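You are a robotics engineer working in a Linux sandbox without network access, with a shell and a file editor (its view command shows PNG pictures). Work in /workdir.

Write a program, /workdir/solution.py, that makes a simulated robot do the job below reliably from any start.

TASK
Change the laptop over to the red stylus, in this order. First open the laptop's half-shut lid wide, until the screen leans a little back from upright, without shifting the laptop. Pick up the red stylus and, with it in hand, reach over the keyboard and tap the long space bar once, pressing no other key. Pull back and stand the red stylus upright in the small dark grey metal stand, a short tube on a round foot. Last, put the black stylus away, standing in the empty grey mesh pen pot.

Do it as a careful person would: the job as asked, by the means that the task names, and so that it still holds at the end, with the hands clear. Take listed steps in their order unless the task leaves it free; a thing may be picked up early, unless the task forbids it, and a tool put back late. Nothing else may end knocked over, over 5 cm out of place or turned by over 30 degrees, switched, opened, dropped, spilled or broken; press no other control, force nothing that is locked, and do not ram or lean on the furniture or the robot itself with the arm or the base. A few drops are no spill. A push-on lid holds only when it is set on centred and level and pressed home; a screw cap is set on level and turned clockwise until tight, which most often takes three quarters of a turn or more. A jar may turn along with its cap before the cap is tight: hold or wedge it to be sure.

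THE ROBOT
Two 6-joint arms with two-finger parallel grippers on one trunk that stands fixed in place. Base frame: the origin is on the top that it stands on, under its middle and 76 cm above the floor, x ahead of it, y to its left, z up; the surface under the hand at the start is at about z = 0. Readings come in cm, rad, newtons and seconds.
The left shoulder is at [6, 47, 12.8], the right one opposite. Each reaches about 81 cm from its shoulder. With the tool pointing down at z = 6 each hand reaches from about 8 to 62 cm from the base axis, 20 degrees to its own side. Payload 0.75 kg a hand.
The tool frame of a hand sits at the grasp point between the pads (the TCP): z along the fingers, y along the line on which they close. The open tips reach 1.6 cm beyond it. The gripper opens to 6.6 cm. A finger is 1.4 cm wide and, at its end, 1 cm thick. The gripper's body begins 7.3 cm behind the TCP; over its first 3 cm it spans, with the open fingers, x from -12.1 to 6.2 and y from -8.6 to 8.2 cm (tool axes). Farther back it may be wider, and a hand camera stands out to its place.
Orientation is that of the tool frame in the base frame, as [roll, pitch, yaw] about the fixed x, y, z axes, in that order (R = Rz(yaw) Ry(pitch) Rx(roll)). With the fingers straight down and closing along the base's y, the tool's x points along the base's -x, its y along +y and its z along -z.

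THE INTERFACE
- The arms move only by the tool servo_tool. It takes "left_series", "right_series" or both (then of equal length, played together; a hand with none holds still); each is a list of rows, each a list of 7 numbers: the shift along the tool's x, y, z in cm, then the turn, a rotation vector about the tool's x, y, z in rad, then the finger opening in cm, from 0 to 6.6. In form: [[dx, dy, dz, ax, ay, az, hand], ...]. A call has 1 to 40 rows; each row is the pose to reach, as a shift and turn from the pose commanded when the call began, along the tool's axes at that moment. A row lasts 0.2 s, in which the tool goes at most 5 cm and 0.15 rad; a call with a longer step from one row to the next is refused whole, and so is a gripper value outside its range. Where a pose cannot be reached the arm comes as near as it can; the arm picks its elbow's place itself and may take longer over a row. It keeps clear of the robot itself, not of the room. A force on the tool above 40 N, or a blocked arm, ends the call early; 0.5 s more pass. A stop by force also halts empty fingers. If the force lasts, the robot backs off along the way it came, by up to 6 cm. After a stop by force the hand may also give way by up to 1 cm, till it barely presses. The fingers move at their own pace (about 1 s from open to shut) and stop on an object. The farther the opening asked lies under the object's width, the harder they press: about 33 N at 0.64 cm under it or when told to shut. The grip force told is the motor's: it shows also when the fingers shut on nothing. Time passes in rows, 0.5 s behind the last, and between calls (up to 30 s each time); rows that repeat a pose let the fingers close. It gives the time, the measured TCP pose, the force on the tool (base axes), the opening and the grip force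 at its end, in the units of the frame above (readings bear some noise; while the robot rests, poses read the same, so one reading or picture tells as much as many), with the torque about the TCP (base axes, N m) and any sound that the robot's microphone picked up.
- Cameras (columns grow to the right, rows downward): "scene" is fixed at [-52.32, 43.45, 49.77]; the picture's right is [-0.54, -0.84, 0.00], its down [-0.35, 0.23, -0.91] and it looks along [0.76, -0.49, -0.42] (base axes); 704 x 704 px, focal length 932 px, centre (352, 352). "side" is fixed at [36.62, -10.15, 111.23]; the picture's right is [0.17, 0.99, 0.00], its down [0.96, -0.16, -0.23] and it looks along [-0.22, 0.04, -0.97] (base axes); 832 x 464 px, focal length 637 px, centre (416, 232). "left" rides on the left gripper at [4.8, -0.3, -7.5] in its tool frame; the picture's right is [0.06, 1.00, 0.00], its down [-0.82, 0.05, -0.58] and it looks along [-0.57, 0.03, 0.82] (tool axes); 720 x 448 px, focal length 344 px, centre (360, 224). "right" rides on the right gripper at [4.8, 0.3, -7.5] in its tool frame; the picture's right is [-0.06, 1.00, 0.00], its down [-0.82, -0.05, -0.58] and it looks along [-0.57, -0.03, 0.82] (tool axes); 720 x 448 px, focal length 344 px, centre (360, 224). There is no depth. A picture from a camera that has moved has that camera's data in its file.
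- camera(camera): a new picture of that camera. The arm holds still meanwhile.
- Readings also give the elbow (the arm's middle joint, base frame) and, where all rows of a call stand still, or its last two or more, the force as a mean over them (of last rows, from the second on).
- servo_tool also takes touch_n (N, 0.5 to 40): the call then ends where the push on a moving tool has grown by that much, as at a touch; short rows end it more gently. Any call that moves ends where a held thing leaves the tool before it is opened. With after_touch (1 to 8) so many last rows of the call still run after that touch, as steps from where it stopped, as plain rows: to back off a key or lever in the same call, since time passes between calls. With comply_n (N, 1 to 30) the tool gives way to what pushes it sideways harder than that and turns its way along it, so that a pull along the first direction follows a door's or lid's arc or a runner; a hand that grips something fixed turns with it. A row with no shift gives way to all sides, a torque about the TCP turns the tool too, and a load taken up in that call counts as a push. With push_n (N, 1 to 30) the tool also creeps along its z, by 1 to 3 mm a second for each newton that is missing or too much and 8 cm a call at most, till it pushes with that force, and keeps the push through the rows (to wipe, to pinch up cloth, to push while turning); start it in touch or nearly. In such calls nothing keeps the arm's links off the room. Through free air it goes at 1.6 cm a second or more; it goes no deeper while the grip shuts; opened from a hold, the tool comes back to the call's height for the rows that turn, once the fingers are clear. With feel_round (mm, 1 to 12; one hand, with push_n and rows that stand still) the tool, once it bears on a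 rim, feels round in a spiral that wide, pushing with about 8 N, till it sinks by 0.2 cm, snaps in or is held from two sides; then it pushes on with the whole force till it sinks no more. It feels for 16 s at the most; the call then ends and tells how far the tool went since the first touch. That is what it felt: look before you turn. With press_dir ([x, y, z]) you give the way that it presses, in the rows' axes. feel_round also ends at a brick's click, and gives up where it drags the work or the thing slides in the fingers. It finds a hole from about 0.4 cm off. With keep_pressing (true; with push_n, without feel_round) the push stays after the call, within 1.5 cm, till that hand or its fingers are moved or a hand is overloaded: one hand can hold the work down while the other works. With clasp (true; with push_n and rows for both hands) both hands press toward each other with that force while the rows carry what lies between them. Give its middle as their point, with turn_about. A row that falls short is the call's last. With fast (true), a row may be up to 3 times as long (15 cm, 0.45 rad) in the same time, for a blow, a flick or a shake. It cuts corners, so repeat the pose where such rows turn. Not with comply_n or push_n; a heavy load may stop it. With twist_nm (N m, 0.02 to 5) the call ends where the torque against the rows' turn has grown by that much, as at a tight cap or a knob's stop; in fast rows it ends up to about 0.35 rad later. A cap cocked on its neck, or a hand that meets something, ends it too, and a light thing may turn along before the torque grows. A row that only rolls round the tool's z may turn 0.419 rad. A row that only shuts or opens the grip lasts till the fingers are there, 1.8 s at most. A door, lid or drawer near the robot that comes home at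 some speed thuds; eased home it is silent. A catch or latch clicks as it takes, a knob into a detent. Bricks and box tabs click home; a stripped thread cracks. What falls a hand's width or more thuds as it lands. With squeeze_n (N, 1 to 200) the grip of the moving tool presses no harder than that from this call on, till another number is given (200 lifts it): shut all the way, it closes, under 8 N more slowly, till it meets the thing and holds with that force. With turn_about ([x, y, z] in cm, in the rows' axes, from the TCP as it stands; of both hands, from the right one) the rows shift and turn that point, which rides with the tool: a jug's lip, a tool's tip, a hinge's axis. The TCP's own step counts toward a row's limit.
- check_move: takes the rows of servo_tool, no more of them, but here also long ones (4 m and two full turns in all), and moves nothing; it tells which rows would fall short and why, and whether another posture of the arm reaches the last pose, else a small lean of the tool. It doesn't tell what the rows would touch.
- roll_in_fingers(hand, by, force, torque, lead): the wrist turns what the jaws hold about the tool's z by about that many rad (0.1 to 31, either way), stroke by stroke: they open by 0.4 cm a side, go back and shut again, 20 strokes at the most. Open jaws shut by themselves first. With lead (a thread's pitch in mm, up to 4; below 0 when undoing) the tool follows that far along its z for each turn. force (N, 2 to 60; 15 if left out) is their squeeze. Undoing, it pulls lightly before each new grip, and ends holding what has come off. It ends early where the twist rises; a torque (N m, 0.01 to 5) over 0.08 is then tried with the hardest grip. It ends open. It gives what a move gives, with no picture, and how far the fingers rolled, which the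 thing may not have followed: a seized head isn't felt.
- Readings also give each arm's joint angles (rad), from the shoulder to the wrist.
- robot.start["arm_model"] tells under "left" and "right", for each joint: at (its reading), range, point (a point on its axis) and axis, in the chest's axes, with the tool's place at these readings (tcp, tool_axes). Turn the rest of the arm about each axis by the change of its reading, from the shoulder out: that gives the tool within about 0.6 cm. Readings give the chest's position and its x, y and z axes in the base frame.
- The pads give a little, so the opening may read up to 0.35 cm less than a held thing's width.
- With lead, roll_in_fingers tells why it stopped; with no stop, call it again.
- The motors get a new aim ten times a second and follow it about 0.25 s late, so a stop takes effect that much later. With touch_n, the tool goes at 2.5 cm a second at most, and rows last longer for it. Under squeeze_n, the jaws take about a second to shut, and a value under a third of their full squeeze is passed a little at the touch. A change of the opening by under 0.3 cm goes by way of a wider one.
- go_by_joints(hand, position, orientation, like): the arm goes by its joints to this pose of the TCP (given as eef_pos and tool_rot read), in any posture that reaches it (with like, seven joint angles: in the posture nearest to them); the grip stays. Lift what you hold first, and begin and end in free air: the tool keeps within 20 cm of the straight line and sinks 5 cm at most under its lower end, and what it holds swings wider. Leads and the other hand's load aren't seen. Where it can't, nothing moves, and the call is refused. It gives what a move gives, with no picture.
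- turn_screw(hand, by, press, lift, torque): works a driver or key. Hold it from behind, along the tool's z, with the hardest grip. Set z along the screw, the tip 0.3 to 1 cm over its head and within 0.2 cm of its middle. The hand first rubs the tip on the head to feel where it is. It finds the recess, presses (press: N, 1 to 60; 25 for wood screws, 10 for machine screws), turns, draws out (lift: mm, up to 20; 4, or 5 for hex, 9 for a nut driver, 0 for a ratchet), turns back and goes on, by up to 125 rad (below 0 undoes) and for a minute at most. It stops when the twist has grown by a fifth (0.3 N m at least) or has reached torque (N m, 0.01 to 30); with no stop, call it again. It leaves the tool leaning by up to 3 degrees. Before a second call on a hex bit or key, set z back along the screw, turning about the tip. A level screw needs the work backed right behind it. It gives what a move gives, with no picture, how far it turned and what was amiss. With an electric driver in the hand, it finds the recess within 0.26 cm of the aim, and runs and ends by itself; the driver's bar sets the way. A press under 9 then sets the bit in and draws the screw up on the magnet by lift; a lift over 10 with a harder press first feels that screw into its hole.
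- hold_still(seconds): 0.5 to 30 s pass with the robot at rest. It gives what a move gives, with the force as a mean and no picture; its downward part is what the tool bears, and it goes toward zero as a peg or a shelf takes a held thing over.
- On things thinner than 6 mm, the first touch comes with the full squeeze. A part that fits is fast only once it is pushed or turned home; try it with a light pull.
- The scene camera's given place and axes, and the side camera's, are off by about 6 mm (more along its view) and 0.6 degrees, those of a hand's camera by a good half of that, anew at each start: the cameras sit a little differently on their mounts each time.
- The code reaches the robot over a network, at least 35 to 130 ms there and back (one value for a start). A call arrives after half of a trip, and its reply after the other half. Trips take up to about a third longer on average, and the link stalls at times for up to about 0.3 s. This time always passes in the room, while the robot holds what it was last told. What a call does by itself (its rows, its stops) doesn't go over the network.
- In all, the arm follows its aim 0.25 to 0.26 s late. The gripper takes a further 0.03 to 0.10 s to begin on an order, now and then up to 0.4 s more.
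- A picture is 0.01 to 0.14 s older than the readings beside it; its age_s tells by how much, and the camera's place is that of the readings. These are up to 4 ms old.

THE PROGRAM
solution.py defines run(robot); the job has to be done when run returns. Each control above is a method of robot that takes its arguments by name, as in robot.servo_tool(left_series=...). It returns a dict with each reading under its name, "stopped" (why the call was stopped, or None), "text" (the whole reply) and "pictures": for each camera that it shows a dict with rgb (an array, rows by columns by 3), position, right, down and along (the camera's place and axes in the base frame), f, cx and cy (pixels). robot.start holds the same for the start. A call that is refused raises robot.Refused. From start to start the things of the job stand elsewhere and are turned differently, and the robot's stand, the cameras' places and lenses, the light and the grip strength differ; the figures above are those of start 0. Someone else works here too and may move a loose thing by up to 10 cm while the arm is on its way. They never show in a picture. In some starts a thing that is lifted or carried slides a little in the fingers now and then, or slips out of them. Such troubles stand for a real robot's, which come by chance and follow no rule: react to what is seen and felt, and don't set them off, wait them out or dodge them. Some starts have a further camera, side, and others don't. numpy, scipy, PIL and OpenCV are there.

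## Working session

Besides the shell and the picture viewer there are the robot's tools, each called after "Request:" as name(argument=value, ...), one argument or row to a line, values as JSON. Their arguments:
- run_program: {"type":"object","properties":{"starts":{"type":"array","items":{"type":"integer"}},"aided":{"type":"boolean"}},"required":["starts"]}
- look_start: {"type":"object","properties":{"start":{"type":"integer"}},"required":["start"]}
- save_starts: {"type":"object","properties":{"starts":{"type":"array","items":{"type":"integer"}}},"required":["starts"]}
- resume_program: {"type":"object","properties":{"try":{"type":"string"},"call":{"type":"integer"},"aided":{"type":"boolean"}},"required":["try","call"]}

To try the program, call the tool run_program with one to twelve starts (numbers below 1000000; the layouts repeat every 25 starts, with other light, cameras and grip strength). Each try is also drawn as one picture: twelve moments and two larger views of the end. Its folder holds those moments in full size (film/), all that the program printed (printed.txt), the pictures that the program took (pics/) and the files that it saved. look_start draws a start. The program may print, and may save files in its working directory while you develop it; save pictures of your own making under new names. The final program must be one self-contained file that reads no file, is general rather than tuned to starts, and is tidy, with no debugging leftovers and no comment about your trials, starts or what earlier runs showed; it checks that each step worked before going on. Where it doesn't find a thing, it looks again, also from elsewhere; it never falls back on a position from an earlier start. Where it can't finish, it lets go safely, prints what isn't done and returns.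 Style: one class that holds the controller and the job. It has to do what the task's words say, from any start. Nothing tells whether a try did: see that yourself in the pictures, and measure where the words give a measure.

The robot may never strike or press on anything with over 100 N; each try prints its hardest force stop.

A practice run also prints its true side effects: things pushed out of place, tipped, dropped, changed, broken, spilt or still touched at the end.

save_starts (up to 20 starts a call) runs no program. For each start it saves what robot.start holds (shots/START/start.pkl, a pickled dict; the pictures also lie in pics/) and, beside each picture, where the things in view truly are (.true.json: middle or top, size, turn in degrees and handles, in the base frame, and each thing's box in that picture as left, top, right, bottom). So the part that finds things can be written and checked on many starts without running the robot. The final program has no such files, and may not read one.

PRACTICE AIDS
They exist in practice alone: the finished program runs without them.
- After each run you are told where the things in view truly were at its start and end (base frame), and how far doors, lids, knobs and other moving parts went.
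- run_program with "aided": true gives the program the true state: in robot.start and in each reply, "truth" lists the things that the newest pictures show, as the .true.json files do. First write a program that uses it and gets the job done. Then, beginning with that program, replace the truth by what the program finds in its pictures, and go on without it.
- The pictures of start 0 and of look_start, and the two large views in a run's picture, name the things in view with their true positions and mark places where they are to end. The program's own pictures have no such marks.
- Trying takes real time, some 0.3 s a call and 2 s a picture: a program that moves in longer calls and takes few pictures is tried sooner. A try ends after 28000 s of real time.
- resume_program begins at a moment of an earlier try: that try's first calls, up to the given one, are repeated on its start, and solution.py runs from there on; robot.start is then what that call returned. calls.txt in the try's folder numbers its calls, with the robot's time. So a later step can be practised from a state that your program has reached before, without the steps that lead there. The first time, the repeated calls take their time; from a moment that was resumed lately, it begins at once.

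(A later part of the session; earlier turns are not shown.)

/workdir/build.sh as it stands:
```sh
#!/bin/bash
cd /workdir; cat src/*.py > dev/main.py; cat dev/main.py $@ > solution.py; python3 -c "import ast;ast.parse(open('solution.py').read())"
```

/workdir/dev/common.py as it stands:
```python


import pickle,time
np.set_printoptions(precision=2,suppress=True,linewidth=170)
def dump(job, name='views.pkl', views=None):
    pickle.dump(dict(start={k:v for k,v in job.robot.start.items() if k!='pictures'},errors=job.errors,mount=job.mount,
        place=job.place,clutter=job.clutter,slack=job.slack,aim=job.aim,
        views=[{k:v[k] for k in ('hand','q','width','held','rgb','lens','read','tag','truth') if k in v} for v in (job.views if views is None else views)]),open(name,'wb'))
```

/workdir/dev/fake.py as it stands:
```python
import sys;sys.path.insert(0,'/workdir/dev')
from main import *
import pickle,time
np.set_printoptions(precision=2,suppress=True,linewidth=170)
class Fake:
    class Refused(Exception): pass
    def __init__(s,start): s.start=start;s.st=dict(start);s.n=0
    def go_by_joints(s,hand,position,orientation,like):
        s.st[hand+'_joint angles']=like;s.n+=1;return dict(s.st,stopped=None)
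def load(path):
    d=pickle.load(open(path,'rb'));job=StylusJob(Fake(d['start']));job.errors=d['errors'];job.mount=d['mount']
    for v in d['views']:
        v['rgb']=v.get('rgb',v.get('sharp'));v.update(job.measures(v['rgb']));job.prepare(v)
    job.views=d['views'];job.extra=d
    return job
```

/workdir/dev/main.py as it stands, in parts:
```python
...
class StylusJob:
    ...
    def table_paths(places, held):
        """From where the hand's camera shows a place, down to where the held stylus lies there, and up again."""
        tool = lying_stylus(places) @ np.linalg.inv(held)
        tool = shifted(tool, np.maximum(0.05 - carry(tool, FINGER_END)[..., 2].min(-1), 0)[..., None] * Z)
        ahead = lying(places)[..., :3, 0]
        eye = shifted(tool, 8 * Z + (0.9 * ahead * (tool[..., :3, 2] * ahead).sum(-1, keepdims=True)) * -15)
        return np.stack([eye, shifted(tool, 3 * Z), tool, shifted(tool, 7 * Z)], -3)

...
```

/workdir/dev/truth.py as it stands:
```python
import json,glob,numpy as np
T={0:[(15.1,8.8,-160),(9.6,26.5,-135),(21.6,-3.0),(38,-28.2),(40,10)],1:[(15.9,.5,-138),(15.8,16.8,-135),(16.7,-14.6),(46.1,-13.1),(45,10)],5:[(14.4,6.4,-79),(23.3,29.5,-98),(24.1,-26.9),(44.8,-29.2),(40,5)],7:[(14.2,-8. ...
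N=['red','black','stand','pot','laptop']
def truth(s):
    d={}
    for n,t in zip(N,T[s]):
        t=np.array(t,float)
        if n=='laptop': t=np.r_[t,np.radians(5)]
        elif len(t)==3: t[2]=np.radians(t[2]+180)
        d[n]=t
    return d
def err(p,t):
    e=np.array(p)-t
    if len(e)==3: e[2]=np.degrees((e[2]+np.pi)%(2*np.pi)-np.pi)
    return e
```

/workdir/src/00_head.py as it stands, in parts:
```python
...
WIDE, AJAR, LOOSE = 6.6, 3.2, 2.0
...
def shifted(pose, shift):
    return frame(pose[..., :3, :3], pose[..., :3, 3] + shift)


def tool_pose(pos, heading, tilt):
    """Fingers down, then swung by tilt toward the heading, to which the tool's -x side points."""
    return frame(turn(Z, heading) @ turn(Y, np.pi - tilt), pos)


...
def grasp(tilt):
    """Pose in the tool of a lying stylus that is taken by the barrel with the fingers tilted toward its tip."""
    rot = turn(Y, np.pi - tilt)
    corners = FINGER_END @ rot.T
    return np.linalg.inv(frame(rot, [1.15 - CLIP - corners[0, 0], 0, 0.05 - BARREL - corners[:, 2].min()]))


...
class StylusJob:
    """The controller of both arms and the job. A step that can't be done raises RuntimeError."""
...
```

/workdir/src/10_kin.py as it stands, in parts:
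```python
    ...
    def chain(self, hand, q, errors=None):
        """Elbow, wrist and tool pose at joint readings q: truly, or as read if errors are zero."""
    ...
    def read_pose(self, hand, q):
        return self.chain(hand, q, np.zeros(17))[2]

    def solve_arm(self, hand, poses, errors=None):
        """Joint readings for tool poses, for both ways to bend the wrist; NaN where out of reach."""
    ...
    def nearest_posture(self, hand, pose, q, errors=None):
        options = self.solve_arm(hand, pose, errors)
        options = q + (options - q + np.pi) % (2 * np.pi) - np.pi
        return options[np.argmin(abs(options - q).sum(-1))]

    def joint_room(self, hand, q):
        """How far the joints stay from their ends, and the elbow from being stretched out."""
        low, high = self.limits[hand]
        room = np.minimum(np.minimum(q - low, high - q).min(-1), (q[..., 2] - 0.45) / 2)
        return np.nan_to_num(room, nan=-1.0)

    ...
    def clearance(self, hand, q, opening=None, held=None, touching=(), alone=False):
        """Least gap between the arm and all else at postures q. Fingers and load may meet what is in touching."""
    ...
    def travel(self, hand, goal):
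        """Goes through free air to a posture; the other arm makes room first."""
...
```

```bash
cd /workdir && for s in 0 5 9 17; do echo "== $s"; cut -c1-170 runs/008_start$s/log.txt | head -90; done; cat dev/r1.py dev/mont.py
```

```text
== 0
   0  survey
  85  find laptop v0,1,2,3 -> True [40.61  9.33  0.08] [0.33]
  85  find red v0,1,2,3 -> True [15.51  8.66  0.35] [0.78]
  85  find black v0,1,2,3 -> True [10.19 26.3   0.78] [0.66]
  85  find stand v0,1,2,3 -> True [22.1  -3.38] [0.47, 0.16]
  85  find pot v0,1,2,3 -> True [ 38.36 -28.8 ] [0.8, 0.13]
  85  measure_lid v0,1,2,3 |shade| -> True 34.8 q0.18
  85  open_lid
 154   measure_lid v19,20 shade -> True 104.7 q0.28
 154  tap_space_bar
 154   bring red laptop tap_ways stand_ways
 154    pick red .
 154     best_grasp red [[15.51  8.66  0.35]] . -> right tilt 25 [15.51  8.66  0.35]
 163     find red v21 [15.51  8.66  0.35] -> True [15.58  8.68  0.35] [0.84]
 178     settle right . -> FAILED [0.12 0.14 0.18]
 178    !! pick RuntimeError("the fingers didn't get down to the red stylus")
 180  tap_space_bar
 180   bring red laptop tap_ways stand_ways
 180    pick red .
 180     best_grasp red [[15.58  8.68  0.35]] . -> right tilt 25 [15.58  8.68  0.35]
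 186     find red v22 [15.58  8.68  0.35] -> True [15.92  8.81  0.35] [0.82]
 201     settle right . -> FAILED [-0.11  0.24  0.26]
 201    !! pick RuntimeError("the fingers didn't get down to the red stylus")
 204  tap_space_bar
 204   bring red laptop tap_ways stand_ways
 204    pick red .
 204     best_grasp red [[15.92  8.81  0.35]] . -> left tilt 30 [15.92  8.81  0.35]
 216     find red v23 [15.92  8.81  0.35] -> True [15.67  8.73  0.35] [0.93]
 234     measure_held v24 -> True [-0.33  0.01  0.51  0.11] q0.56
 234    way left tap_ways 1.00 -0.00 [0.2  0.26 1.83 0.95 1.26 1.08]
 246   !! bring RuntimeError('the left arm found no clear way')
 246  tap_space_bar
 246   bring red laptop tap_ways stand_ways
 246    way left tap_ways 1.00 -0.00 [0.2  0.26 1.83 0.95 1.26 1.08]
 258   !! bring RuntimeError('the left arm found no clear way')
 258  tap_space_bar
 258   bring red laptop tap_ways stand_ways
 258    way left tap_ways 1.00 -0.00 [0.2  0.26 1.83 0.95 1.26 1.08]
 258   !! bring RuntimeError('the left arm found no clear way')
 258  tap_space_bar
 258   bring red laptop tap_ways stand_ways
 258    way left tap_ways 1.00 -0.00 [0.2  0.26 1.83 0.95 1.26 1.08]
 258   !! bring RuntimeError('the left arm found no clear way')
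 258  let_go
 258   lay left .
 258    best_grasp red . . . -> left tilt 30 [14. 12.  0.]
 258   !! lay RuntimeError('the left arm found no clear way')
 258  real 455
== 5
   0  survey
  88  find laptop v0,1,2,3 -> True [41.03  5.3   0.09] [0.24]
  88  find red v0,1,2,3 -> True [15.31  6.21  1.78] [0.75]
  88  find black v0,1,2,3 -> True [24.05 29.32  1.44] [0.54]
  88  find stand v0,1,2,3 -> True [ 25.37 -26.96] [0.5, 0.14]
  88  find pot v0,1,2,3 -> True [ 46.17 -29.09] [0.75, 0.13]
  88  measure_lid v0,1,2,3 |shade| -> True 35.0 q0.16
  88  open_lid
 159   measure_lid v19,20 shade -> True 102.9 q0.38
 159  tap_space_bar
 159   bring red laptop tap_ways stand_ways
 159    pick red .
 159     best_grasp red [[15.31  6.21  1.78]] . -> right tilt 30 [15.31  6.21  1.78]
 166     find red v21 [15.31  6.21  1.78] -> True [15.22  6.82  1.78] [0.84]
 186     measure_held v22 -> True [-0.47  0.01 -0.19 -0.91] q0.58
 186    way right tap_ways 1.00 -0.00 [ 1.37  0.45  1.53 -0.97  0.98 -1.56]
 191    measure_held v23 -> True [ 0.01  0.   -0.13  0.26] q0.58
 191    find laptop v23 [41.03  5.3   0.09] -> True [41.1   5.47  0.09] [0.47, 0.36]
 191    find laptop v23 [41.1   5.47  0.09] -> True [41.11  5.47  0.09] [0.46, 0.36]
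 202    measure_held v24 -> True [ 0.04 -0.03  0.01  0.18] q0.34
 202    find laptop v24 [41.11  5.47  0.09] -> True [40.94  5.43  0.05] [0.4]
 202    find laptop v23,24 [40.94  5.43  0.05] -> True [41.11  5.17  0.09] [0.43, 0.27]
 208   note v -> stopped None heard click
 209  stow red stand stand_ways
 209   bring red stand stand_ways
 209    way right stand_ways 1.00 -0.18 [-0.56 -0.27  2.48  0.76  1.8   0.67]
 218    measure_held v25 -> True [ 0.07 -0.   -0.5   0.07] q0.56
 218    find stand v25 [ 25.37 -26.96] -> True [ 25.54 -26.83] [0.43, 0.17]
 218    find stand v25 [ 25.54 -26.83] -> True [ 25.54 -26.83] [0.43, 0.18]
 230    measure_held v26 -> True [-0.07  0.05  0.18  0.19] q0.51
 230    find stand v26 [ 25.54 -26.83] -> True [ 25.42 -26.95] [0.3, 0.3]
 230    find stand v25,26 [ 25.42 -26.95] -> True [ 25.54 -26.86] [0.37, 0.18]
 252  stow black pot pot_ways
 252   bring black pot pot_ways
 252    pick black .
 252     best_grasp black [[24.05 29.32  1.44]] . -> left tilt 30 [24.05 29.32  1.44]
 259     find black v29 [24.05 29.32  1.44] -> True [24.1  29.85  1.44] [0.84]
 277     measure_held v30 -> True [-0.15 -0.05 -0.49  0.46] q0.57
 277    lay left .
 277     best_grasp black . . . -> right tilt 40 [10.   12.    2.62]
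 291     measure_held v31 -> True [ 0.04 -0.03 -0.03 -0.24] q0.55
 300    pick black .
 300     best_grasp black [[ 9.73 11.68  2.62]] . -> right tilt 40 [ 9.73 11.68  2.62]
 310     find black v32 [ 9.73 11.68  2.62] -> True [ 9.71 11.99  2.6 ] [0.86]
 328     measure_held v33 -> True [ 0.05 -0.04  4.01  0.04] q0.50
 328    way right pot_ways 0.66 -0.78 [-0.04  0.51  0.94  0.49  1.83  1.46]
 337    measure_held v34 -> True [-0.01 -0.08 -0.93  0.07] q0.54
 337    find pot v34 [ 46.17 -29.09] -> True [ 46.05 -29.1 ] [0.53, 0.12]
 337    find pot v34 [ 46.05 -29.1 ] -> True [ 46.06 -29.1 ] [0.53, 0.53]
 344    measure_held v35 -> True [-0.62 -0.1  -3.1  -0.09] q0.39
 344    find pot v35 [ 46.06 -29.1 ] -> True [ 46.15 -29.1 ] [0.78]
 344    find pot v34,35 [ 46.15 -29.1 ] -> True [ 46.11 -29.1 ] [0.73, 0.21]
 362  let_go
 365  real 562
== 9
   0  survey
  84  find laptop v0,1,2,3 -> True [39.72 15.17  0.09] [0.26]
  84  find red v0,1,2,3 -> True [12.04  9.62  4.26] [0.71]
  84  find black v0,1,2,3 -> True [16.68 38.48  3.5 ] [0.74]
  84  find stand v0,1,2,3 -> True [  9.16 -10.09] [0.49, 0.09]
  84  find pot v0,1,2,3 -> True [ 34.58 -13.3 ] [0.61, 0.22]
  84  measure_lid v0,1,2,3 |shade| -> True 34.8 q0.15
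  84  open_lid
 154   measure_lid v19,20 shade -> True 104.1 q0.27
 154  tap_space_bar
 154   bring red laptop tap_ways stand_ways
 154    pick red .
 154     best_grasp red [[12.04  9.62  4.26]] . -> left tilt 30 [12.04  9.62  4.26]
 159     find red v21 [12.04  9.62  4.26] -> True [11.93  9.37  4.26] [0.86]
 177     measure_held v22 -> True [-0.15 -0.03 -0.38  0.15] q0.55
 177    way left tap_ways 1.00 -0.00 [0.05 0.22 1.89 0.96 1.3  1.11]
 183    measure_held v23 -> True [-0.   -0.   -0.31 -0.01] q0.36
 183    find laptop v23 [39.72 15.17  0.09] -> True [39.49 15.15  0.09] [0.53]
 183    find laptop v23 [39.49 15.15  0.09] -> True [39.48 15.18  0.09] [0.53]
 193    measure_held v24 -> True [ 0.1  -0.07 -0.32 -0.34] q0.44
 193    find laptop v24 [39.48 15.18  0.09] -> True [39.64 15.24  0.08] [0.53]
 193    find laptop v23,24 [39.64 15.24  0.08] -> True [39.5  15.14  0.09] [0.62]
 200   note v -> stopped None heard click
 201  stow red stand stand_ways
 201   bring red stand stand_ways
 201    way left stand_ways 1.00 -0.18 [0.92 0.61 1.24 1.05 1.66 1.22]
 204    measure_held v25 -> True [ 0.05 -0.05 -0.09  0.2 ] q0.53
 204    find stand v25 [  9.16 -10.09] -> True [  9.08 -10.14] [0.67, 0.19]
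 204    find stand v25 [  9.08 -10.14] -> True [  9.08 -10.14] [0.67, 0.19]
 214    measure_held v26 -> True [ 0.07 -0.05 -0.22  0.1 ] q0.54
 214    find stand v26 [  9.08 -10.14] -> True [  9.24 -10.06] [0.52, 0.16]
 214    find stand v25,26 [  9.24 -10.06] -> True [  9.14 -10.1 ] [0.59, 0.19]
 236  stow black pot pot_ways
 236   bring black pot pot_ways
 236    pick black .
 236     best_grasp black [[16.68 38.48  3.5 ]] . -> left tilt 35 [16.68 38.48  3.5 ]
 246     find black v29 [16.68 38.48  3.5 ] -> True [16.07 38.28  3.51] [0.75]
 255     settle left . -> FAILED [-0.9  -0.07 -0.68]
 255    !! pick RuntimeError("the fingers didn't get down to the black stylus")
 255  stow black pot pot_ways
 255   bring black pot pot_ways
 255    pick black .
 255     best_grasp black [[16.07 38.28  3.51]] . -> left tilt 35 [16.07 38.28  3.51]
 259     find black v30 [16.07 38.28  3.51] -> True [16.04 38.24  3.51] [0.75]
 268     settle left . -> FAILED [-0.75  0.08 -0.45]
 268    !! pick RuntimeError("the fingers didn't get down to the black stylus")
 268  stow black pot pot_ways
 268   bring black pot pot_ways
 268    pick black .
 268     best_grasp black [[16.04 38.24  3.51]] . -> left tilt 35 [16.04 38.24  3.51]
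 278     find black v31 [16.04 38.24  3.51] -> True [15.98 38.2   3.51] [0.74]
 287     settle left . -> FAILED [-0.12  0.28 -1.03]
 287    !! pick RuntimeError("the fingers didn't get down to the black stylus")
 287  let_go
 292  real 476
== 17
   0  survey
  86  find laptop v0,1,2,3 -> True [49.85 10.34  0.11] [0.38]
  86  find red v0,1,2,3 -> True [18.54  0.89  3.74] [0.73]
  86  find black v0,1,2,3 -> True [19.97 20.63  4.42] [0.62]
  86  find stand v0,1,2,3 -> True [29.26 -7.84] [0.45, 0.12]
  86  find pot v0,1,2,3 -> True [ 49.7  -24.69] [0.74, 0.13]
  86  measure_lid v0,1,2,3 |shade| -> True 34.7 q0.10
  86  open_lid
 154   measure_lid v19,20 shade -> True 104.9 q0.33
 154  tap_space_bar
 154   bring red laptop tap_ways stand_ways
 154    pick red .
 154     best_grasp red [[18.54  0.89  3.74]] . -> left tilt 30 [18.54  0.89  3.74]
 158     find red v21 [18.54  0.89  3.74] -> True [18.28  0.67  3.73] [0.89]
 178     measure_held v22 -> True [-0.12  0.01 -0.45  0.22] q0.55
 178    way left tap_ways 1.00 -0.00 [0.18 0.54 1.38 0.87 1.33 1.25]
 184    measure_held v23 -> True [-0.08  0.05  0.06 -0.13] q0.30
 184    find laptop v23 [49.85 10.34  0.11] -> True [49.54 10.33  0.1 ] [0.52]
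 184    find laptop v23 [49.54 10.33  0.1 ] -> True [49.54 10.32  0.1 ] [0.52]
 194    measure_held v24 -> True [ 0.01 -0.01  0.2  -0.24] q0.39
 194    find laptop v24 [49.54 10.32  0.1 ] -> True [49.76 10.37  0.08] [0.51]
 194    find laptop v23,24 [49.76 10.37  0.08] -> True [49.58 10.29  0.11] [0.59]
 204   bring red laptop tap_ways stand_ways
 204    way left tap_ways 1.00 -0.00 [0.18 0.53 1.39 0.87 1.33 1.25]
 208    measure_held v25 -> True [-0.04  0.03 -0.24 -0.03] q0.34
 208    find laptop v25 [49.58 10.29  0.11] -> True [49.56 10.3   0.1 ] [0.49]
 208    find laptop v25 [49.56 10.3   0.1 ] -> True [49.56 10.32  0.1 ] [0.49]
 218    measure_held v26 -> True [-0.03  0.01  0.44 -0.1 ] q0.40
 218    find laptop v26 [49.56 10.32  0.1 ] -> True [49.72 10.38  0.08] [0.52]
 218    find laptop v25,26 [49.72 10.38  0.08] -> True [49.56 10.3   0.1 ] [0.61]
 224    settle left . [-5.1  -0.03  4.43] -> FAILED [ 0.06 -0.04  0.28]
 225    way left tap_ways 1.00 -0.00 [0.18 0.53 1.39 0.86 1.33 1.26]
 229    measure_held v27 -> True [-0.04  0.03 -0.05  0.22] q0.33
 229    find laptop v27 [49.56 10.3   0.1 ] -> True [49.54 10.31  0.1 ] [0.5]
 229    find laptop v27 [49.54 10.31  0.1 ] -> True [49.53 10.31  0.1 ] [0.5]
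 239    measure_held v28 -> True [-0.03  0.01  0.26 -0.14] q0.40
 239    find laptop v28 [49.53 10.31  0.1 ] -> True [49.69 10.34  0.08] [0.53]
 239    find laptop v27,28 [49.69 10.34  0.08] -> True [49.52 10.27  0.1 ] [0.65, 0.5]
 248   note v -> stopped None heard click
 249  stow red stand stand_ways
 249   bring red stand stand_ways
 249    way left stand_ways 1.00 -0.18 [0.65 0.53 1.38 1.09 1.14 1.37]
 251    measure_held v29 -> True [ 0.01 -0.01 -1.36 -0.02] q0.49
 251    find stand v29 [29.26 -7.84] -> True [29.11 -8.01] [0.64, 0.2]
 251    find stand v29 [29.11 -8.01] -> True [29.11 -8.01] [0.64, 0.13]
 262    measure_held v30 -> True [ 0.06 -0.05 -0.28  0.06] q0.52
 262    find stand v30 [29.11 -8.01] -> True [29.18 -7.84] [0.57, 0.27]
 262    find stand v29,30 [29.18 -7.84] -> True [29.15 -7.92] [0.57, 0.2]
 280  stow black pot pot_ways
 280   bring black pot pot_ways
 280    pick black .
 280     best_grasp black [[19.97 20.63  4.42]] . -> left tilt 30 [19.97 20.63  4.42]
 286     find black v33 [19.97 20.63  4.42] -> True [19.78 20.01  4.42] [0.84]
 299     measure_held v34 -> True [-0.38 -0.   -0.24  0.3 ] q0.52
 299    lay left .
 299     best_grasp black . . . -> right tilt 40 [10.   12.    2.62]
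 310     measure_held v35 -> True [-0.04  0.04  0.29 -0.25] q0.54
 319    pick black .
 319     best_grasp black [[ 9.82 11.69  2.63]] . -> right tilt 40 [ 9.82 11.69  2.63]
 329     find black v36 [ 9.82 11.69  2.63] -> True [ 9.63 12.33  2.61] [0.85]
 345     settle right . -> FAILED [-0.02 -0.14 -0.16]
 345    !! pick RuntimeError("the fingers didn't get down to the black stylus")
 347  stow black pot pot_ways
 347   bring black pot pot_ways
 347    pick black .
 347     best_grasp black [[ 9.63 12.33  2.61]] . -> right tilt 40 [ 9.63 12.33  2.61]
 353     find black v37 [ 9.63 12.33  2.61] -> True [ 9.66 12.29  2.61] [0.85]
 369     measure_held v38 -> True [-0.46 -0.02 -0.3  -0.79] q0.37
 369    way right pot_ways 0.69 -1.08 [ 0.93  0.12  1.56 -0.51  1.54 -1.44]
 376    measure_held v39 -> True [-0.03  0.01 -0.01  0.19] q0.41
 376    find pot v39 [ 49.7  -24.69] -> True [ 49.61 -24.63] [0.91, 0.67]
 376    find pot v39 [ 49.61 -24.63] -> True [ 49.59 -24.61] [0.91, 0.9]
 385    settle right . [-4.3  -0.07  5.33] -> FAILED [ 0.06 -0.04  0.36]
 386    way right pot_ways 0.68 -1.08 [ 0.85 -0.12  1.85  2.64 -1.24  1.35]
 400   !! bring RuntimeError('the right arm found no clear way')
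 400  stow black pot pot_ways
 400   bring black pot pot_ways
 400    way right pot_ways 0.68 -1.08 [ 0.85 -0.12  1.85  2.64 -1.24  1.35]
 400   !! bring RuntimeError('the right arm found no clear way')
 400  stow black pot pot_ways
 400   bring black pot pot_ways
 400    way right pot_ways 0.68 -1.08 [ 0.85 -0.12  1.85  2.64 -1.24  1.35]
 400   !! bring RuntimeError('the right arm found no clear way')
 400  stow black pot pot_ways
 400   bring black pot pot_ways
 400    way right pot_ways 0.68 -1.08 [ 0.85 -0.12  1.85  2.64 -1.24  1.35]
 400   !! bring RuntimeError('the right arm found no clear way')
 400  stow black pot pot_ways
 400   bring black pot pot_ways
 400    way right pot_ways 0.68 -1.08 [ 0.85 -0.12  1.85  2.64 -1.24  1.35]
from fake import *
from mont import mont
ims=[]
for s,i in ((0,22),(17,33),(9,29),(17,36)):
    job=load(f'../runs/008_start{s}/steps.pkl');v=job.views[i];job.place={}
    n='red' if s==0 else 'black'
    job.find(n,[v]);im=np.ascontiguousarray(v['rgb'][...,::-1])
    im=cv2.resize(im[:300,240:480],None,fx=2,fy=2,interpolation=cv2.INTER_CUBIC)
    for p in job.project(v,job.stylus_outline(job.place[n][None],v['pose'][:3,3])[0][0]): cv2.circle(im,tuple(((p-[240,0])*2+.5).round().astype(int)),1,(0,255,0))
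    ims.append(im)
mont(ims,'/tmp/a.png',4,480)
import sys,cv2,numpy as np
def mont(files,out,cols,w,labels=None):
    ims=[]
    for i,f in enumerate(files):
        im=cv2.imread(f) if isinstance(f,str) else f
        if im is None: continue
        im=cv2.resize(im,(w,int(im.shape[0]*w/im.shape[1])),interpolation=cv2.INTER_AREA if w<im.shape[1] else cv2.INTER_CUBIC)
        cv2.putText(im,str(labels[i]) if labels else str(i),(3,14),0,0.5,(255,255,0),1)
        ims.append(im)
    h=max(i.shape[0] for i in ims)
    ims=[np.pad(i,((0,h-i.shape[0]),(0,0),(0,0))) for i in ims]
    while len(ims)%cols: ims.append(ims[0]*0)
    cv2.imwrite(out,np.vstack([np.hstack(ims[i:i+cols]) for i in range(0,len(ims),cols)]))
if __name__=='__main__':
    import os
    mont(sys.argv[4:],sys.argv[1],int(sys.argv[2]),int(sys.argv[3]),[os.path.basename(f)[:-4] if 'shots' not in f else f.split('/')[1] for f in sys.argv[4:]])
```

```bash
cd /workdir && ls runs/008_start0 runs/008_start0/pics | head -20; wc -l runs/008_start0/calls.txt; tail -32 runs/008_start0/calls.txt | cut -c1-260; cat runs/008_start0/printed.txt | cut -c1-200; echo; tail -22 runs/008_start17/calls.txt | cut -c1-260; cat runs/008_start9/printed.txt | cut -c1-250
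```

```text
runs/008_start0:
calls.txt
film
film.png
log.txt
pics
printed.txt
solution.py
steps.pkl

runs/008_start0/pics:
000_left.json
000_left.png
000_right.json
000_right.png
000_scene.json
000_scene.png
000_side.json
000_side.png
003_left.json
159 runs/008_start0/calls.txt
128 208.6 s go_by_joints
129 211.2 s go_by_joints
130 213.2 s go_by_joints
131 215.3 s go_by_joints
132 216.3 s hold_still
133 216.4 s camera
134 218.5 s servo_tool
135 221.3 s servo_tool
136 222.1 s servo_tool
137 223.1 s servo_tool
138 224.2 s servo_tool
139 225.1 s servo_tool
140 225.9 s servo_tool
141 227.5 s servo_tool
142 228.3 s servo_tool
143 229.3 s servo_tool
144 230.9 s servo_tool
145 232.9 s servo_tool
146 234.0 s hold_still
147 234.0 s camera
148 236.7 s go_by_joints
149 238.3 s servo_tool
150 240.1 s servo_tool
151 241.9 s servo_tool
152 244.0 s servo_tool
153 246.1 s servo_tool
154 248.0 s servo_tool
155 249.9 s servo_tool
156 251.7 s servo_tool
157 253.6 s servo_tool
158 255.8 s go_by_joints
159 257.5 s servo_tool
Trying to tap the space bar: the fingers didn't get down to the red stylus.
Trying to tap the space bar: the fingers didn't get down to the red stylus.
Trying to tap the space bar: the left arm found no clear way.
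Trying to tap the space bar: the left arm found no clear way.
Trying to tap the space bar: the left arm found no clear way.
Trying to tap the space bar: the left arm found no clear way.
While clearing up: the left arm found no clear way.
While clearing up: the left arm found no clear way.
Not done: tap the space bar; stand the red stylus in the stand; put the black stylus in the pen pot.

270 390.5 s go_by_joints
271 392.1 s servo_tool
272 394.2 s servo_tool
273 395.9 s servo_tool
274 397.6 s servo_tool
275 399.5 s servo_tool
276 416.9 s go_by_joints
277 418.0 s hold_still
278 418.1 s camera
279 421.1 s servo_tool
280 422.1 s servo_tool
281 422.9 s servo_tool
282 424.3 s servo_tool
283 425.3 s servo_tool
284 426.0 s servo_tool
285 426.8 s servo_tool
286 427.6 s servo_tool
287 428.3 s servo_tool
288 430.3 s servo_tool
289 432.5 s servo_tool
290 434.2 s go_by_joints
291 435.7 s go_by_joints
Trying to put the black stylus in the pen pot: the fingers didn't get down to the black stylus.
Trying to put the black stylus in the pen pot: row 1 steps farther than a row can; nothing moved.
Trying to put the black stylus in the pen pot: the fingers didn't get down to the black stylus.
Trying to put the black stylus in the pen pot: row 1 steps farther than a row can; nothing moved.
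Trying to put the black stylus in the pen pot: the fingers didn't get down to the black stylus.
Trying to put the black stylus in the pen pot: row 1 steps farther than a row can; nothing moved.
Not done: put the black stylus in the pen pot.
```

```bash
cd /workdir && python3 -c "
import pickle,numpy as np
np.set_printoptions(precision=3,suppress=True,linewidth=170)
d=pickle.load(open('shots/0/start.pkl','rb'))
print(d.keys())
for h in ('left','right'):
    m=d['arm_model'][h]
    for k,v in m.items(): print(h,k,np.array(v))
    break
print(d['text'][:1500])
for s in (0,5,9,17):
    e=pickle.load(open(f'runs/008_start{s}/steps.pkl','rb'));print(s,{h:e['slack'][h]*1000 for h in e['slack']})
"; ls runs/003_start1 runs/004_start1 runs/005_start9 runs/007_start0
```

```text
dict_keys(['stopped', 'text', 'clock', 'left_eef_pos', 'left_tool_rot', 'left_ft_force', 'left_torque', 'left_width', 'left_grasp_force', 'left_joint angles', 'left_elbow', 'right_eef_pos', 'right_tool_rot', 'right_ft_force', 'right_torque', 'right_width', 'right_grasp_force', 'right_joint angles', 'right_elbow', 'chest position', 'chest axes', 'pictures', 'arm_model'])
left at [0.871 0.185 0.    0.979 0.    1.988 0.87 ]
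left range [[-3.054  3.054]
 [-1.815  1.222]
 [ 0.     0.   ]
 [ 0.035  3.107]
 [-3.054  3.054]
 [-1.833  2.199]
 [-3.054  3.054]]
left point [[ 6.   47.   -4.8 ]
 [ 6.   47.    0.  ]
 [ 6.   47.    0.  ]
 [13.32 38.3  28.4 ]
 [25.15 24.24 36.3 ]
 [31.06 17.21 40.25]
 [30.99 17.3  29.78]]
left axis [[ 0.     0.    -1.   ]
 [ 0.765  0.644  0.   ]
 [ 0.     0.     0.   ]
 [ 0.765  0.644  0.   ]
 [-0.591  0.703 -0.395]
 [ 0.765  0.644 -0.   ]
 [ 0.007 -0.008  1.   ]]
left slides [False False False False False False False]
left tcp [30.93 17.37 20.28]
left tool_axes [[-1.     0.     0.006]
 [ 0.     1.     0.008]
 [-0.006  0.008 -1.   ]]
clock: 0.0
left_eef_pos: [30.93, 17.38, 33.08]
left_tool_rot: [3.133, -0.007, -3.141]
left_ft_force: [-0.5, -0.1, -1.5]
left_torque: [-0.01, 0.03, -0.05]
left_width: 6.63
left_grasp_force: 0.0
left_joint angles: [0.871, 0.185, 0.0, 0.979, 0.0, 1.988, 0.871]
left_elbow: [13.34, 38.76, 41.09]
right_eef_pos: [30.02, -47.01, 32.61]
right_tool_rot: [3.14, -0.009, 3.138]
right_ft_force: [-0.2, -0.1, -0.6]
right_torque: [0.02, -0.04, 0.02]
right_width: 6.62
right_grasp_force: 0.1
right_joint angles: [-0.002, -0.335, 0.0, 1.585, 0.002, 1.902, 0.002]
right_elbow: [1.56, -47.08, 43.18]
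chest position: [-0.0, 0.01, 12.79]
chest axes: [[1.0, 0.0, 0.0], [0.0, 1.0, 0.0], [0.0, 0.0, 1.0]]
0 {'left': array([[ -1.694,  16.346, -12.979,  16.616,  -8.543, -30.   ],
       [  3.84 ,  43.736,  -3.885,  33.043,  -5.249, -15.607]]), 'right': array([[-0.049,  8.803, -0.185, -0.236,  1.067, -1.229],
       [ 0.885, 53.886,  7.911,  5.039,  2.512,  5.22 ]])}
5 {'left': array([[ -1.556,   0.54 ,  -1.719,  -8.161, -10.32 ,  -6.54 ],
       [  2.356,  40.6  ,  13.949,  -1.007,   4.736,  -1.021]]), 'right': array([[ -0.585,  -3.11 ,   2.453, -12.304,  -9.55 ,  -9.431],
       [  1.062,  37.375,  21.79 ,   4.501,  -1.241,   4.09 ]])}
9 {'left': array([[-30.   , -30.   , -30.   , -18.45 , -30.   , -30.   ],
       [  3.307,  29.815,  25.804,  60.   ,  60.   ,  52.378]]), 'right': array([[-2.,  0., -2., -3., -2., -3.],
       [ 2., 24., 13.,  3.,  6.,  3.]])}
17 {'left': array([[-2.046,  0.272, -0.525, -4.584, -6.147, -5.331],
       [ 3.172, 39.053, 11.919, -1.937,  5.138, -2.149]]), 'right': array([[ -3.231,  -9.331,  -1.889,  -7.094, -30.   , -30.   ],
       [  4.475,  -5.819,  60.   ,  46.394,   1.121,   2.45 ]])}
runs/003_start1:
calls.txt
film
film.png
pics
printed.txt
solution.py

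runs/004_start1:
ba.pkl
calls.txt
film
film.png
log.pkl
pics
printed.txt
solution.py

runs/005_start9:
ba.pkl
calls.txt
film
film.png
hy.pkl
kin.pkl
log.pkl
m.pkl
pics
printed.txt
solution.py

runs/007_start0:
calls.txt
film
film.png
pics
printed.txt
solution.py
steps.pkl
views.pkl
```

```bash
cd /workdir/dev && cat > q1.py <<'E'
from fake import *
for s in (0,17):
    d=pickle.load(open(f'../runs/008_start{s}/steps.pkl','rb'))
    print(s,[ (v['tag'],v['hand'][0],v['q']) for v in d['views'][-4:]], d['aim'])
E
python3 q1.py; cat p1.py; cat summ.py; cat ../shots/0/pics/*side.true.json | head -c 2500
```

```text
0 [('21 pick', 'r', array([ 1.63,  0.58,  1.21, -0.33,  1.27,  1.47])), ('22 pick', 'r', array([ 1.63,  0.57,  1.22, -0.33,  1.27,  1.47])), ('23 pick', 'l', array([ 1.71,  0.39,  1.58,  2.69, -1.43, -1.06])), ('24 pick', 'l', array([ 1.58,  0.31,  1.73,  2.64, -1.3 , -1.15]))] {'left': array([ 0.81,  0.38,  0.63,  2.4 , -0.42, -0.67]), 'right': array([-0.  , -0.39,  1.59,  0.  ,  1.9 , -0.01])}
17 [('37 pick', 'r', array([ 1.1 ,  0.69,  1.09,  0.73,  1.37, -1.64])), ('38 pick', 'r', array([ 1.26,  0.77,  1.  ,  0.73,  1.29, -1.5 ])), ('39 bring', 'r', array([ 0.93,  0.12,  1.56, -0.51,  1.54, -1.44])), ('40 lay', 'r', array([ 1.1 ,  0.71,  1.07,  0.72,  1.39, -1.64]))] {'left': array([-0.  , -0.37,  1.57,  0.  ,  1.91,  0.01]), 'right': array([-0.  , -0.33,  1.59, -0.05,  1.93,  0.03])}
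from fake import *
from truth import *
for s in T:
    job=load(f'../runs/006_start{s}/views.pkl');job.place,job.clutter=pickle.load(open(f'place{s}.pkl','rb'))
    t=time.time();print(s)
    h,p,sd=choices(np.radians([-30,-15,0,15,30]),np.radians([2,8]),[-4,0,4])
    P=job.lid_paths(job.lid,np.radians(104),h,p,sd)
    print('  lid',[job.rate(hd,P[:,:3],0,None,('lid',))[0].max().round(2) for hd in HANDS],end='')
    job.lid=np.radians(104)
    print([job.rate(hd,P,0,None,('lid',))[0].max().round(2) for hd in HANDS])
    tl=(20,30,40)
    for hd in HANDS:
        print('  ',hd[0],end=' ')
        for n in ('red','black'):
            print(n[0],np.array([job.rate(hd,job.table_paths(job.place[n],grasp(np.radians(a)))[None],AJAR,None,('table',n))[0][0] for a in (0,)+tl]).round(1),end=' ')
        for w in (job.tap_ways,job.stand_ways,job.pot_ways):
            r=[job.best_way(hd,w,grasp(np.radians(a))) for a in tl]
            print(w.__name__[:3],np.array([x[0] for x in r]).round(1),round(w(grasp(.5))[1][r[1][1]],2),end=' ')
        print()
print(time.time()-t)
import pickle,json,glob,sys,os
import numpy as np
for s in range(0,40):
    d=pickle.load(open(f'shots/{s}/start.pkl','rb'))
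    th={}
    allt=[]
    for f in glob.glob(f'shots/{s}/pics/*.true.json'):
        for t in json.load(open(f))['things']:
            t.pop('box',None)
            if t not in allt: allt.append(t)
    print('==',s,list(d['pictures']), 'L',d['left_eef_pos'],'R',d['right_eef_pos'], 'cam',d['pictures']['scene']['position'],d['pictures']['scene']['f'], 'sh',d['arm_model']['left']['point'][1])
    for t in allt:
        if 'key' in t['name'] or t['name']=='trackpad': continue
        if t['name']=='laptop lid': print('   lid',t['centre'],t['handles'],t['axis'],t['pivot'],t['now'],t['shut_open'])
        elif t['name']=='space bar': print('   space',t['centre'])
        elif 'top' in t: continue
        else: print('  ',t['name'],t.get('centre'),t.get('size'),t.get('yaw'))
{"time_s": 0.0, "things": [{"name": "laptop lid", "centre": [42.2, 10.2, 7.8], "handles": [[32.7, 9.4, 13.9]], "moves": "turns", "axis": [-0.09, 1.0, 0.0], "pivot": [51.0, 11.0, 0.9], "now": 35.0, "shut_open": [0.0, 105.0], "box": [440, 315, 657, 464]}, {"name": "stylus", "centre": [15.1, 8.8, 0.5], "size": [12.2, 1.4, 0.9], "yaw": -160.0, "tilt": 3, "foot_top_z": [0.0, 1.0], "box": [486, 208, 525, 268]}, {"name": "space bar", "centre": [39.5, 12.3, 1.1], "handles": [[39.5, 12.3, 1.1]], "moves": "slides", "axis": [0.03, 0.0, -1.0], "now": -0.0, "shut_open": [0.0, 0.1]}, {"name": "stylus stand", "top": [21.6, -3.0, 0.8], "size": [1.9, 1.9], "yaw": 25.0}, {"name": "stylus", "centre": [9.6, 26.5, 0.5], "size": [12.2, 1.4, 0.9], "yaw": -135.0, "tilt": 3, "foot_top_z": [0.0, 1.0], "box": [566, 173, 625, 213]}, {"name": "pens", "top": [38.0, -28.2, 0.4], "size": [5.5, 5.5], "yaw": 24.0}, {"name": "mug", "centre": [33.0, -46.0, 5.3], "size": [11.6, 7.8, 9.5], "yaw": 115.0, "tilt": 0, "foot_top_z": [0.6, 10.1], "handles":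 [[30.7, -41.1, 6.1]], "box": [148, 371, 226, 429]}, {"name": "coaster", "centre": [33.8, -47.6, 0.3], "size": [10.0, 10.0, 0.6], "yaw": -90.0, "tilt": 0, "foot_top_z": [0.0, 0.6], "box": [181, 370, 226, 431]}, {"name": "left alt key", "centre": [39.0, 18.0, 1.1], "handles": [[39.0, 18.0, 1.1]], "moves": "slides", "axis": [0.03, 0.0, -1.0], "now": -0.0, "shut_open": [0.0, 0.1]}, {"name": "fn key", "centre": [38.8, 19.9, 1.1], "handles": [[38.8, 19.9, 1.1]], "moves": "slides", "axis": [0.03, 0.0, -1.0], "now": -0.0, "shut_open": [0.0, 0.1]}, {"name": "trackpad", "centre": [33.5, 9.4, 0.8], "handles": [[33.5, 9.4, 1.0]], "moves": "slides", "axis": [0.03, 0.0, -1.0], "now": -0.0, "shut_open": [0.0, 0.1], "box": [494, 313, 557, 343]}, {"name": "left ctrl key", "centre": [38.6, 22.3, 1.1], "handles": [[38.6, 22.3, 1.1]], "moves": "slides", "axis": [0.03, 0.0, -1.0], "now": -0.0, "shut_open": [0.0, 0.1]}, {"name": "letter x key", "centre": [41.0, 16.8, 1.1], "handles": [[41.0, 16.8, 1.2]], "moves": "slides", "axis": [0.03, 0.0, -1.0], "now": -0.0, "shut_open": [0.0, 0.1]}, {"name": "letter z key", "centre": [40.9, 18.7, 1.1], "handles": [[40.9, 18.7, 1.2]], "moves": "slides", "axis": [0.03, 0.0, -1.0], "now": -0.0, "shut_open": [0.0, 0.1]}, {"name": "letter c key", "centre": [41.2, 14.9, 1.1], "handles": [[41.2, 14.9, 1.2]], "moves": "slides", "axis": [0.03, 0.0, -1.0], "now": -0.0, "shut_open": [0.0, 0.1]}, {"name": "left shift key", "centre": [40.6, 2
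```

```bash
cd /workdir && cat > dev/t_c.py <<'E'


def run(robot):
    job=StylusJob(robot)
    out=[]
    def probe(hand,poses):
        steps=np.linalg.inv(job.read_pose(hand,job.aim[hand]))@poses
        rows=np.c_[steps[:,:3,3],Rotation.from_matrix(steps[:,:3,:3]).as_rotvec(),np.full(len(poses),3.2)]
        try: r=robot.check_move(**{hand+'_series':rows.tolist()})
        except robot.Refused as e: r={'text':'REFUSED '+str(e)}
        return r
    place=np.array([16.4,38.4,3.5])
    for tilt in (35,30,20,5):
        P=job.table_paths(place,grasp(np.radians(tilt)))
        q=job.solve_arm('left',P)[0]
        job.place={'black':place}
        print(tilt,q[2],job.joint_room('left',q[2]).round(2),job.clearance('left',q[2],AJAR,None,('table','black')).round(2))
    q0=job.solve_arm('left',job.table_paths(place,grasp(np.radians(30))))[0]
    job.place={}
    up=job.nearest_posture('left',shifted(job.chain('left',q0[0])[2],8*Z),q0[0])
    job.travel('left',up)
    for tilt in (35,30,20,5):
        P=job.table_paths(place,grasp(np.radians(tilt)))
        r=probe('left',P[:3]);print(tilt,{k:v for k,v in r.items() if k not in('pictures',)})
E
./build.sh dev/common.py dev/t_c.py
```

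```text
(no output)
```

Request:
run_program(
  starts=[9],
)

```text
start 9: the program ran to its end; ended at 6 s after 7 calls; force stops 0; side effects: none; picture: runs/009_start9/film.png
truly, at the start (base frame, cm): laptop lid middle [42.2, 15.2, 7.8], turned to 35.0 degrees (shut 0.0, open 105.0); stylus middle [12.0, 9.5, 0.5], turned 64.0 degrees; space bar middle [39.5, 17.3, 1.1], slid to -0.0 (shut 0.0, open 0.1); stylus stand top [9.4, -10.2, 0.8], turned -141.0 degrees; stylus middle [16.8, 38.5, 0.5], turned 21.0 degrees; pens top [34.6, -13.6, 0.4], turned -74.0 degrees; mug middle [33.0, -41.0, 5.3], turned 115.0 degrees; coaster middle [33.8, -42.6, 0.3], turned -90.0 degrees; teaspoon middle [35.0, -50.5, 0.7], turned -6.0 degrees; trackpad middle [33.5, 14.4, 0.8], slid to -0.0 (shut 0.0, open 0.1); fn key middle [38.8, 24.9, 1.1], slid to -0.0 (shut 0.0, open 0.1); left alt key middle [39.0, 23.0, 1.1], slid to -0.0 (shut 0.0, open 0.1); left ctrl key middle [38.6, 27.3, 1.1], slid to -0.0 (shut 0.0, open 0.1); letter z key middle [40.9, 23.7, 1.1], slid to -0.0 (shut 0.0, open 0.1); left shift key middle [40.6, 26.8, 1.1], slid to -0.0 (shut 0.0, open 0.1); letter x key middle [41.0, 21.8, 1.1], slid to -0.0 (shut 0.0, open 0.1)
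truly, at the end (base frame, cm): laptop lid middle [42.2, 15.2, 7.8], turned to 35.0 degrees (shut 0.0, open 105.0); stylus middle [12.0, 9.5, 0.5], turned 64.0 degrees; space bar middle [39.5, 17.3, 1.1], slid to -0.0 (shut 0.0, open 0.1); stylus stand top [9.4, -10.2, 0.8], turned -141.0 degrees; stylus middle [16.8, 38.5, 0.5], turned 21.0 degrees; pens top [34.6, -13.6, 0.4], turned -74.0 degrees; charging plug middle [30.0, 57.6, 0.4], turned -180.0 degrees; left ctrl key middle [38.6, 27.3, 1.1], slid to -0.0 (shut 0.0, open 0.1); left shift key middle [40.6, 26.8, 1.1], slid to -0.0 (shut 0.0, open 0.1); fn key middle [38.8, 24.9, 1.1], slid to -0.0 (shut 0.0, open 0.1); charging cord middle [22.3, 63.4, 0.2]; mug middle [33.0, -41.0, 5.3], turned 115.0 degrees; caps lock key middle [42.5, 27.4, 1.2], slid to -0.0 (shut 0.0, open 0.1); left alt key middle [39.0, 23.0, 1.1], slid to -0.0 (shut 0.0, open 0.1); letter z key middle [40.9, 23.7, 1.1], slid to -0.0 (shut 0.0, open 0.1); letter a key middle [42.7, 24.8, 1.2], slid to -0.0 (shut 0.0, open 0.1)
truly, parts that move: laptop lid turns from 0 (shut) to 105 (open) degrees: 35 at the start, 35 to 35 on the way, 35 at the end; space bar slides from 0 (shut) to 1 (open) mm: -0 at the start, -0 to -0 on the way, -0 at the end; trackpad slides from 0 (shut) to 1 (open) mm: -0 at the start, -0 to -0 on the way, -0 at the end; fn key slides from 0 (shut) to 1 (open) mm: -0 at the start, -0 to -0 on the way, -0 at the end; left alt key slides from 0 (shut) to 1 (open) mm: -0 at the start, -0 to -0 on the way, -0 at the end; left ctrl key slides from 0 (shut) to 1 (open) mm: -0 at the start, -0 to -0 on the way, -0 at the end; letter z key slides from 0 (shut) to 1 (open) mm: -0 at the start, -0 to -0 on the way,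 -0 at the end; left shift key slides from 0 (shut) to 1 (open) mm: -0 at the start, -0 to -0 on the way, -0 at the end
35 [ 0.19 -0.02  2.56  0.33  1.16 -2.81] 0.24 0.66
30 [ 0.23 -0.09  2.59  0.32  1.11 -2.76] 0.29 0.59
20 [ 0.34 -0.24  2.67  0.26  1.   -2.62] 0.43 0.43
5 [ 0.59 -0.43  2.77  0.09  0.85 -2.26] 0.34 0.19
35 {'stopped': None, 'text': "left hand would fall short: row 2, 3 (row 2: the arm would meet the robot's body; short by 3.2 cm and 0.0 rad; no clear posture reaches the last pose from here)", 'left hand would fall short': "row 2, 3 (row 2: the arm would meet the robot's body; short by 3.2 cm and 0.0 rad; no clear posture reaches the last pose from here)"}
30 {'stopped': None, 'text': "left hand would fall short: row 2, 3 (row 2: the arm would meet the robot's body; short by 3.3 cm and 0.0 rad; no clear posture reaches the last pose from here)", 'left hand would fall short': "row 2, 3 (row 2: the arm would meet the robot's body; short by 3.3 cm and 0.0 rad; no clear posture reaches the last pose from here)"}
20 {'stopped': None, 'text': "left hand would fall short: row 2, 3 (row 2: the arm would meet the robot's body; short by 4.1 cm and 0.0 rad; no clear posture reaches the last pose from here)", 'left hand would fall short': "row 2, 3 (row 2: the arm would meet the robot's body; short by 4.1 cm and 0.0 rad; no clear posture reaches the last pose from here)"}
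5 {'stopped': None, 'text': "left hand would fall short: row 1, 2, 3 (row 1: the arm would meet the robot's body; short by 0.6 cm and 0.017 rad; no clear posture reaches the last pose from here)", 'left hand would fall short': "row 1, 2, 3 (row 1: the arm would meet the robot's body; short by 0.6 cm and 0.017 rad; no clear posture reaches the last pose from here)"}
```

```bash
cd /workdir && cat > dev/t_c.py <<'E'


def run(robot):
    import re
    job=StylusJob(robot);rng=np.random.default_rng(1)
    out=[]
    def probe(hand,poses):
        steps=np.linalg.inv(job.read_pose(hand,job.aim[hand]))@poses
        rows=np.c_[steps[:,:3,3],Rotation.from_matrix(steps[:,:3,:3]).as_rotvec(),np.full(len(poses),3.2)]
        try: r=robot.check_move(**{hand+'_series':rows.tolist()})
        except robot.Refused as e: r={'text':'REFUSED '+str(e)}
        return r['text']
    for fam,goal,h0 in (('base',np.array([6,47.]),None),('pole',np.array([0,0.]),None)):
        for k in range(70):
            if fam=='base': a=rng.uniform(-1.7,0.2)
            else: a=rng.uniform(-0.6,1.3)
            d=np.array([np.cos(a),np.sin(a),0])
            head=rng.uniform(-np.pi,np.pi);tilt=np.radians(rng.uniform(-60,45));z=rng.uniform(1.5,12)
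            P=np.array([tool_pose(np.r_[goal,z]+d*r,head,tilt) for r in np.linspace(26,6.5,40)])
            q=job.solve_arm('left',P)[0]
            if job.joint_room('left',q[0])<0.1: continue
            t=probe('left',P);out.append((fam,P,t))
    pickle.dump(out,open('probe.pkl','wb'))
    seen=set()
    for f,P,t in out:
        key=re.sub(r'[-0-9., ]+',' ',t)
        if key not in seen: seen.add(key);print(re.sub(r'(row \d+)(, \d+)+',r'\1..',t)[:330])
E
./build.sh dev/common.py dev/t_c.py
```

```text
(no output)
```

Request:
run_program(
  starts=[9],
)

```text
start 9: the program ran to its end; ended at 12 s after 125 calls; force stops 0; side effects: none; picture: runs/010_start9/film.png
truly, at the start (base frame, cm): laptop lid middle [42.2, 15.2, 7.8], turned to 35.0 degrees (shut 0.0, open 105.0); stylus middle [12.0, 9.5, 0.5], turned 64.0 degrees; space bar middle [39.5, 17.3, 1.1], slid to -0.0 (shut 0.0, open 0.1); stylus stand top [9.4, -10.2, 0.8], turned -141.0 degrees; stylus middle [16.8, 38.5, 0.5], turned 21.0 degrees; pens top [34.6, -13.6, 0.4], turned -74.0 degrees; mug middle [33.0, -41.0, 5.3], turned 115.0 degrees; coaster middle [33.8, -42.6, 0.3], turned -90.0 degrees; teaspoon middle [35.0, -50.5, 0.7], turned -6.0 degrees; trackpad middle [33.5, 14.4, 0.8], slid to -0.0 (shut 0.0, open 0.1); fn key middle [38.8, 24.9, 1.1], slid to -0.0 (shut 0.0, open 0.1); left alt key middle [39.0, 23.0, 1.1], slid to -0.0 (shut 0.0, open 0.1); left ctrl key middle [38.6, 27.3, 1.1], slid to -0.0 (shut 0.0, open 0.1); letter z key middle [40.9, 23.7, 1.1], slid to -0.0 (shut 0.0, open 0.1); left shift key middle [40.6, 26.8, 1.1], slid to -0.0 (shut 0.0, open 0.1); letter x key middle [41.0, 21.8, 1.1], slid to -0.0 (shut 0.0, open 0.1)
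truly, at the end (base frame, cm): laptop lid middle [42.2, 15.2, 7.8], turned to 35.0 degrees (shut 0.0, open 105.0); stylus middle [12.0, 9.5, 0.5], turned 64.0 degrees; space bar middle [39.5, 17.3, 1.1], slid to -0.0 (shut 0.0, open 0.1); stylus stand top [9.4, -10.2, 0.8], turned -141.0 degrees; stylus middle [16.8, 38.5, 0.5], turned 21.0 degrees; pens top [34.6, -13.6, 0.4], turned -74.0 degrees; mug middle [33.0, -41.0, 5.3], turned 115.0 degrees; coaster middle [33.8, -42.6, 0.3], turned -90.0 degrees; teaspoon middle [35.0, -50.5, 0.7], turned -6.0 degrees; trackpad middle [33.5, 14.4, 0.8], slid to -0.0 (shut 0.0, open 0.1); fn key middle [38.8, 24.9, 1.1], slid to -0.0 (shut 0.0, open 0.1); left alt key middle [39.0, 23.0, 1.1], slid to -0.0 (shut 0.0, open 0.1); left ctrl key middle [38.6, 27.3, 1.1], slid to -0.0 (shut 0.0, open 0.1); letter z key middle [40.9, 23.7, 1.1], slid to -0.0 (shut 0.0, open 0.1); left shift key middle [40.6, 26.8, 1.1], slid to -0.0 (shut 0.0, open 0.1); letter x key middle [41.0, 21.8, 1.1], slid to -0.0 (shut 0.0, open 0.1)
truly, parts that move: laptop lid turns from 0 (shut) to 105 (open) degrees: 35 at the start, 35 to 35 on the way, 35 at the end; space bar slides from 0 (shut) to 1 (open) mm: -0 at the start, -0 to -0 on the way, -0 at the end; trackpad slides from 0 (shut) to 1 (open) mm: -0 at the start, -0 to -0 on the way, -0 at the end; fn key slides from 0 (shut) to 1 (open) mm: -0 at the start, -0 to -0 on the way, -0 at the end; left alt key slides from 0 (shut) to 1 (open) mm: -0 at the start, -0 to -0 on the way, -0 at the end; left ctrl key slides from 0 (shut) to 1 (open) mm: -0 at the start, -0 to -0 on the way, -0 at the end; letter z key slides from 0 (shut) to 1 (open) mm: -0 at the start, -0 to -0 on the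 way, -0 at the end; left shift key slides from 0 (shut) to 1 (open) mm: -0 at the start, -0 to -0 on the way, -0 at the end
left hand would fall short: row 1.. (row 1: joint 6 at its end (1 is at the shoulder); short by 5.2 cm and 0.663 rad; no clear posture reaches the last pose from here)
left hand would fall short: row 21.. (row 21: the arm would meet the robot's body; short by 0.5 cm and 0.0 rad; no clear posture reaches the last pose from here)
left hand would fall short: row 39.. (row 39: the arm would meet the robot's body; short by 0.4 cm and 0.0 rad; no clear posture reaches the last pose from here; it does with the tool turned by [0.209, 0.14, -0.035] rad about the base axes)
every row is in reach
left hand would fall short: row 21.. (row 21: joint 6 at its end (1 is at the shoulder); short by 0.7 cm and 0.017 rad; no clear posture reaches the last pose from here; it does with the tool turned by [-0.209, 0.122, -0.105] rad about the base axes)
left hand would fall short: row 1.. (row 1: joint 6 at its end (1 is at the shoulder); short by 8.4 cm and 0.785 rad; another posture of the arm reaches the last pose)
```

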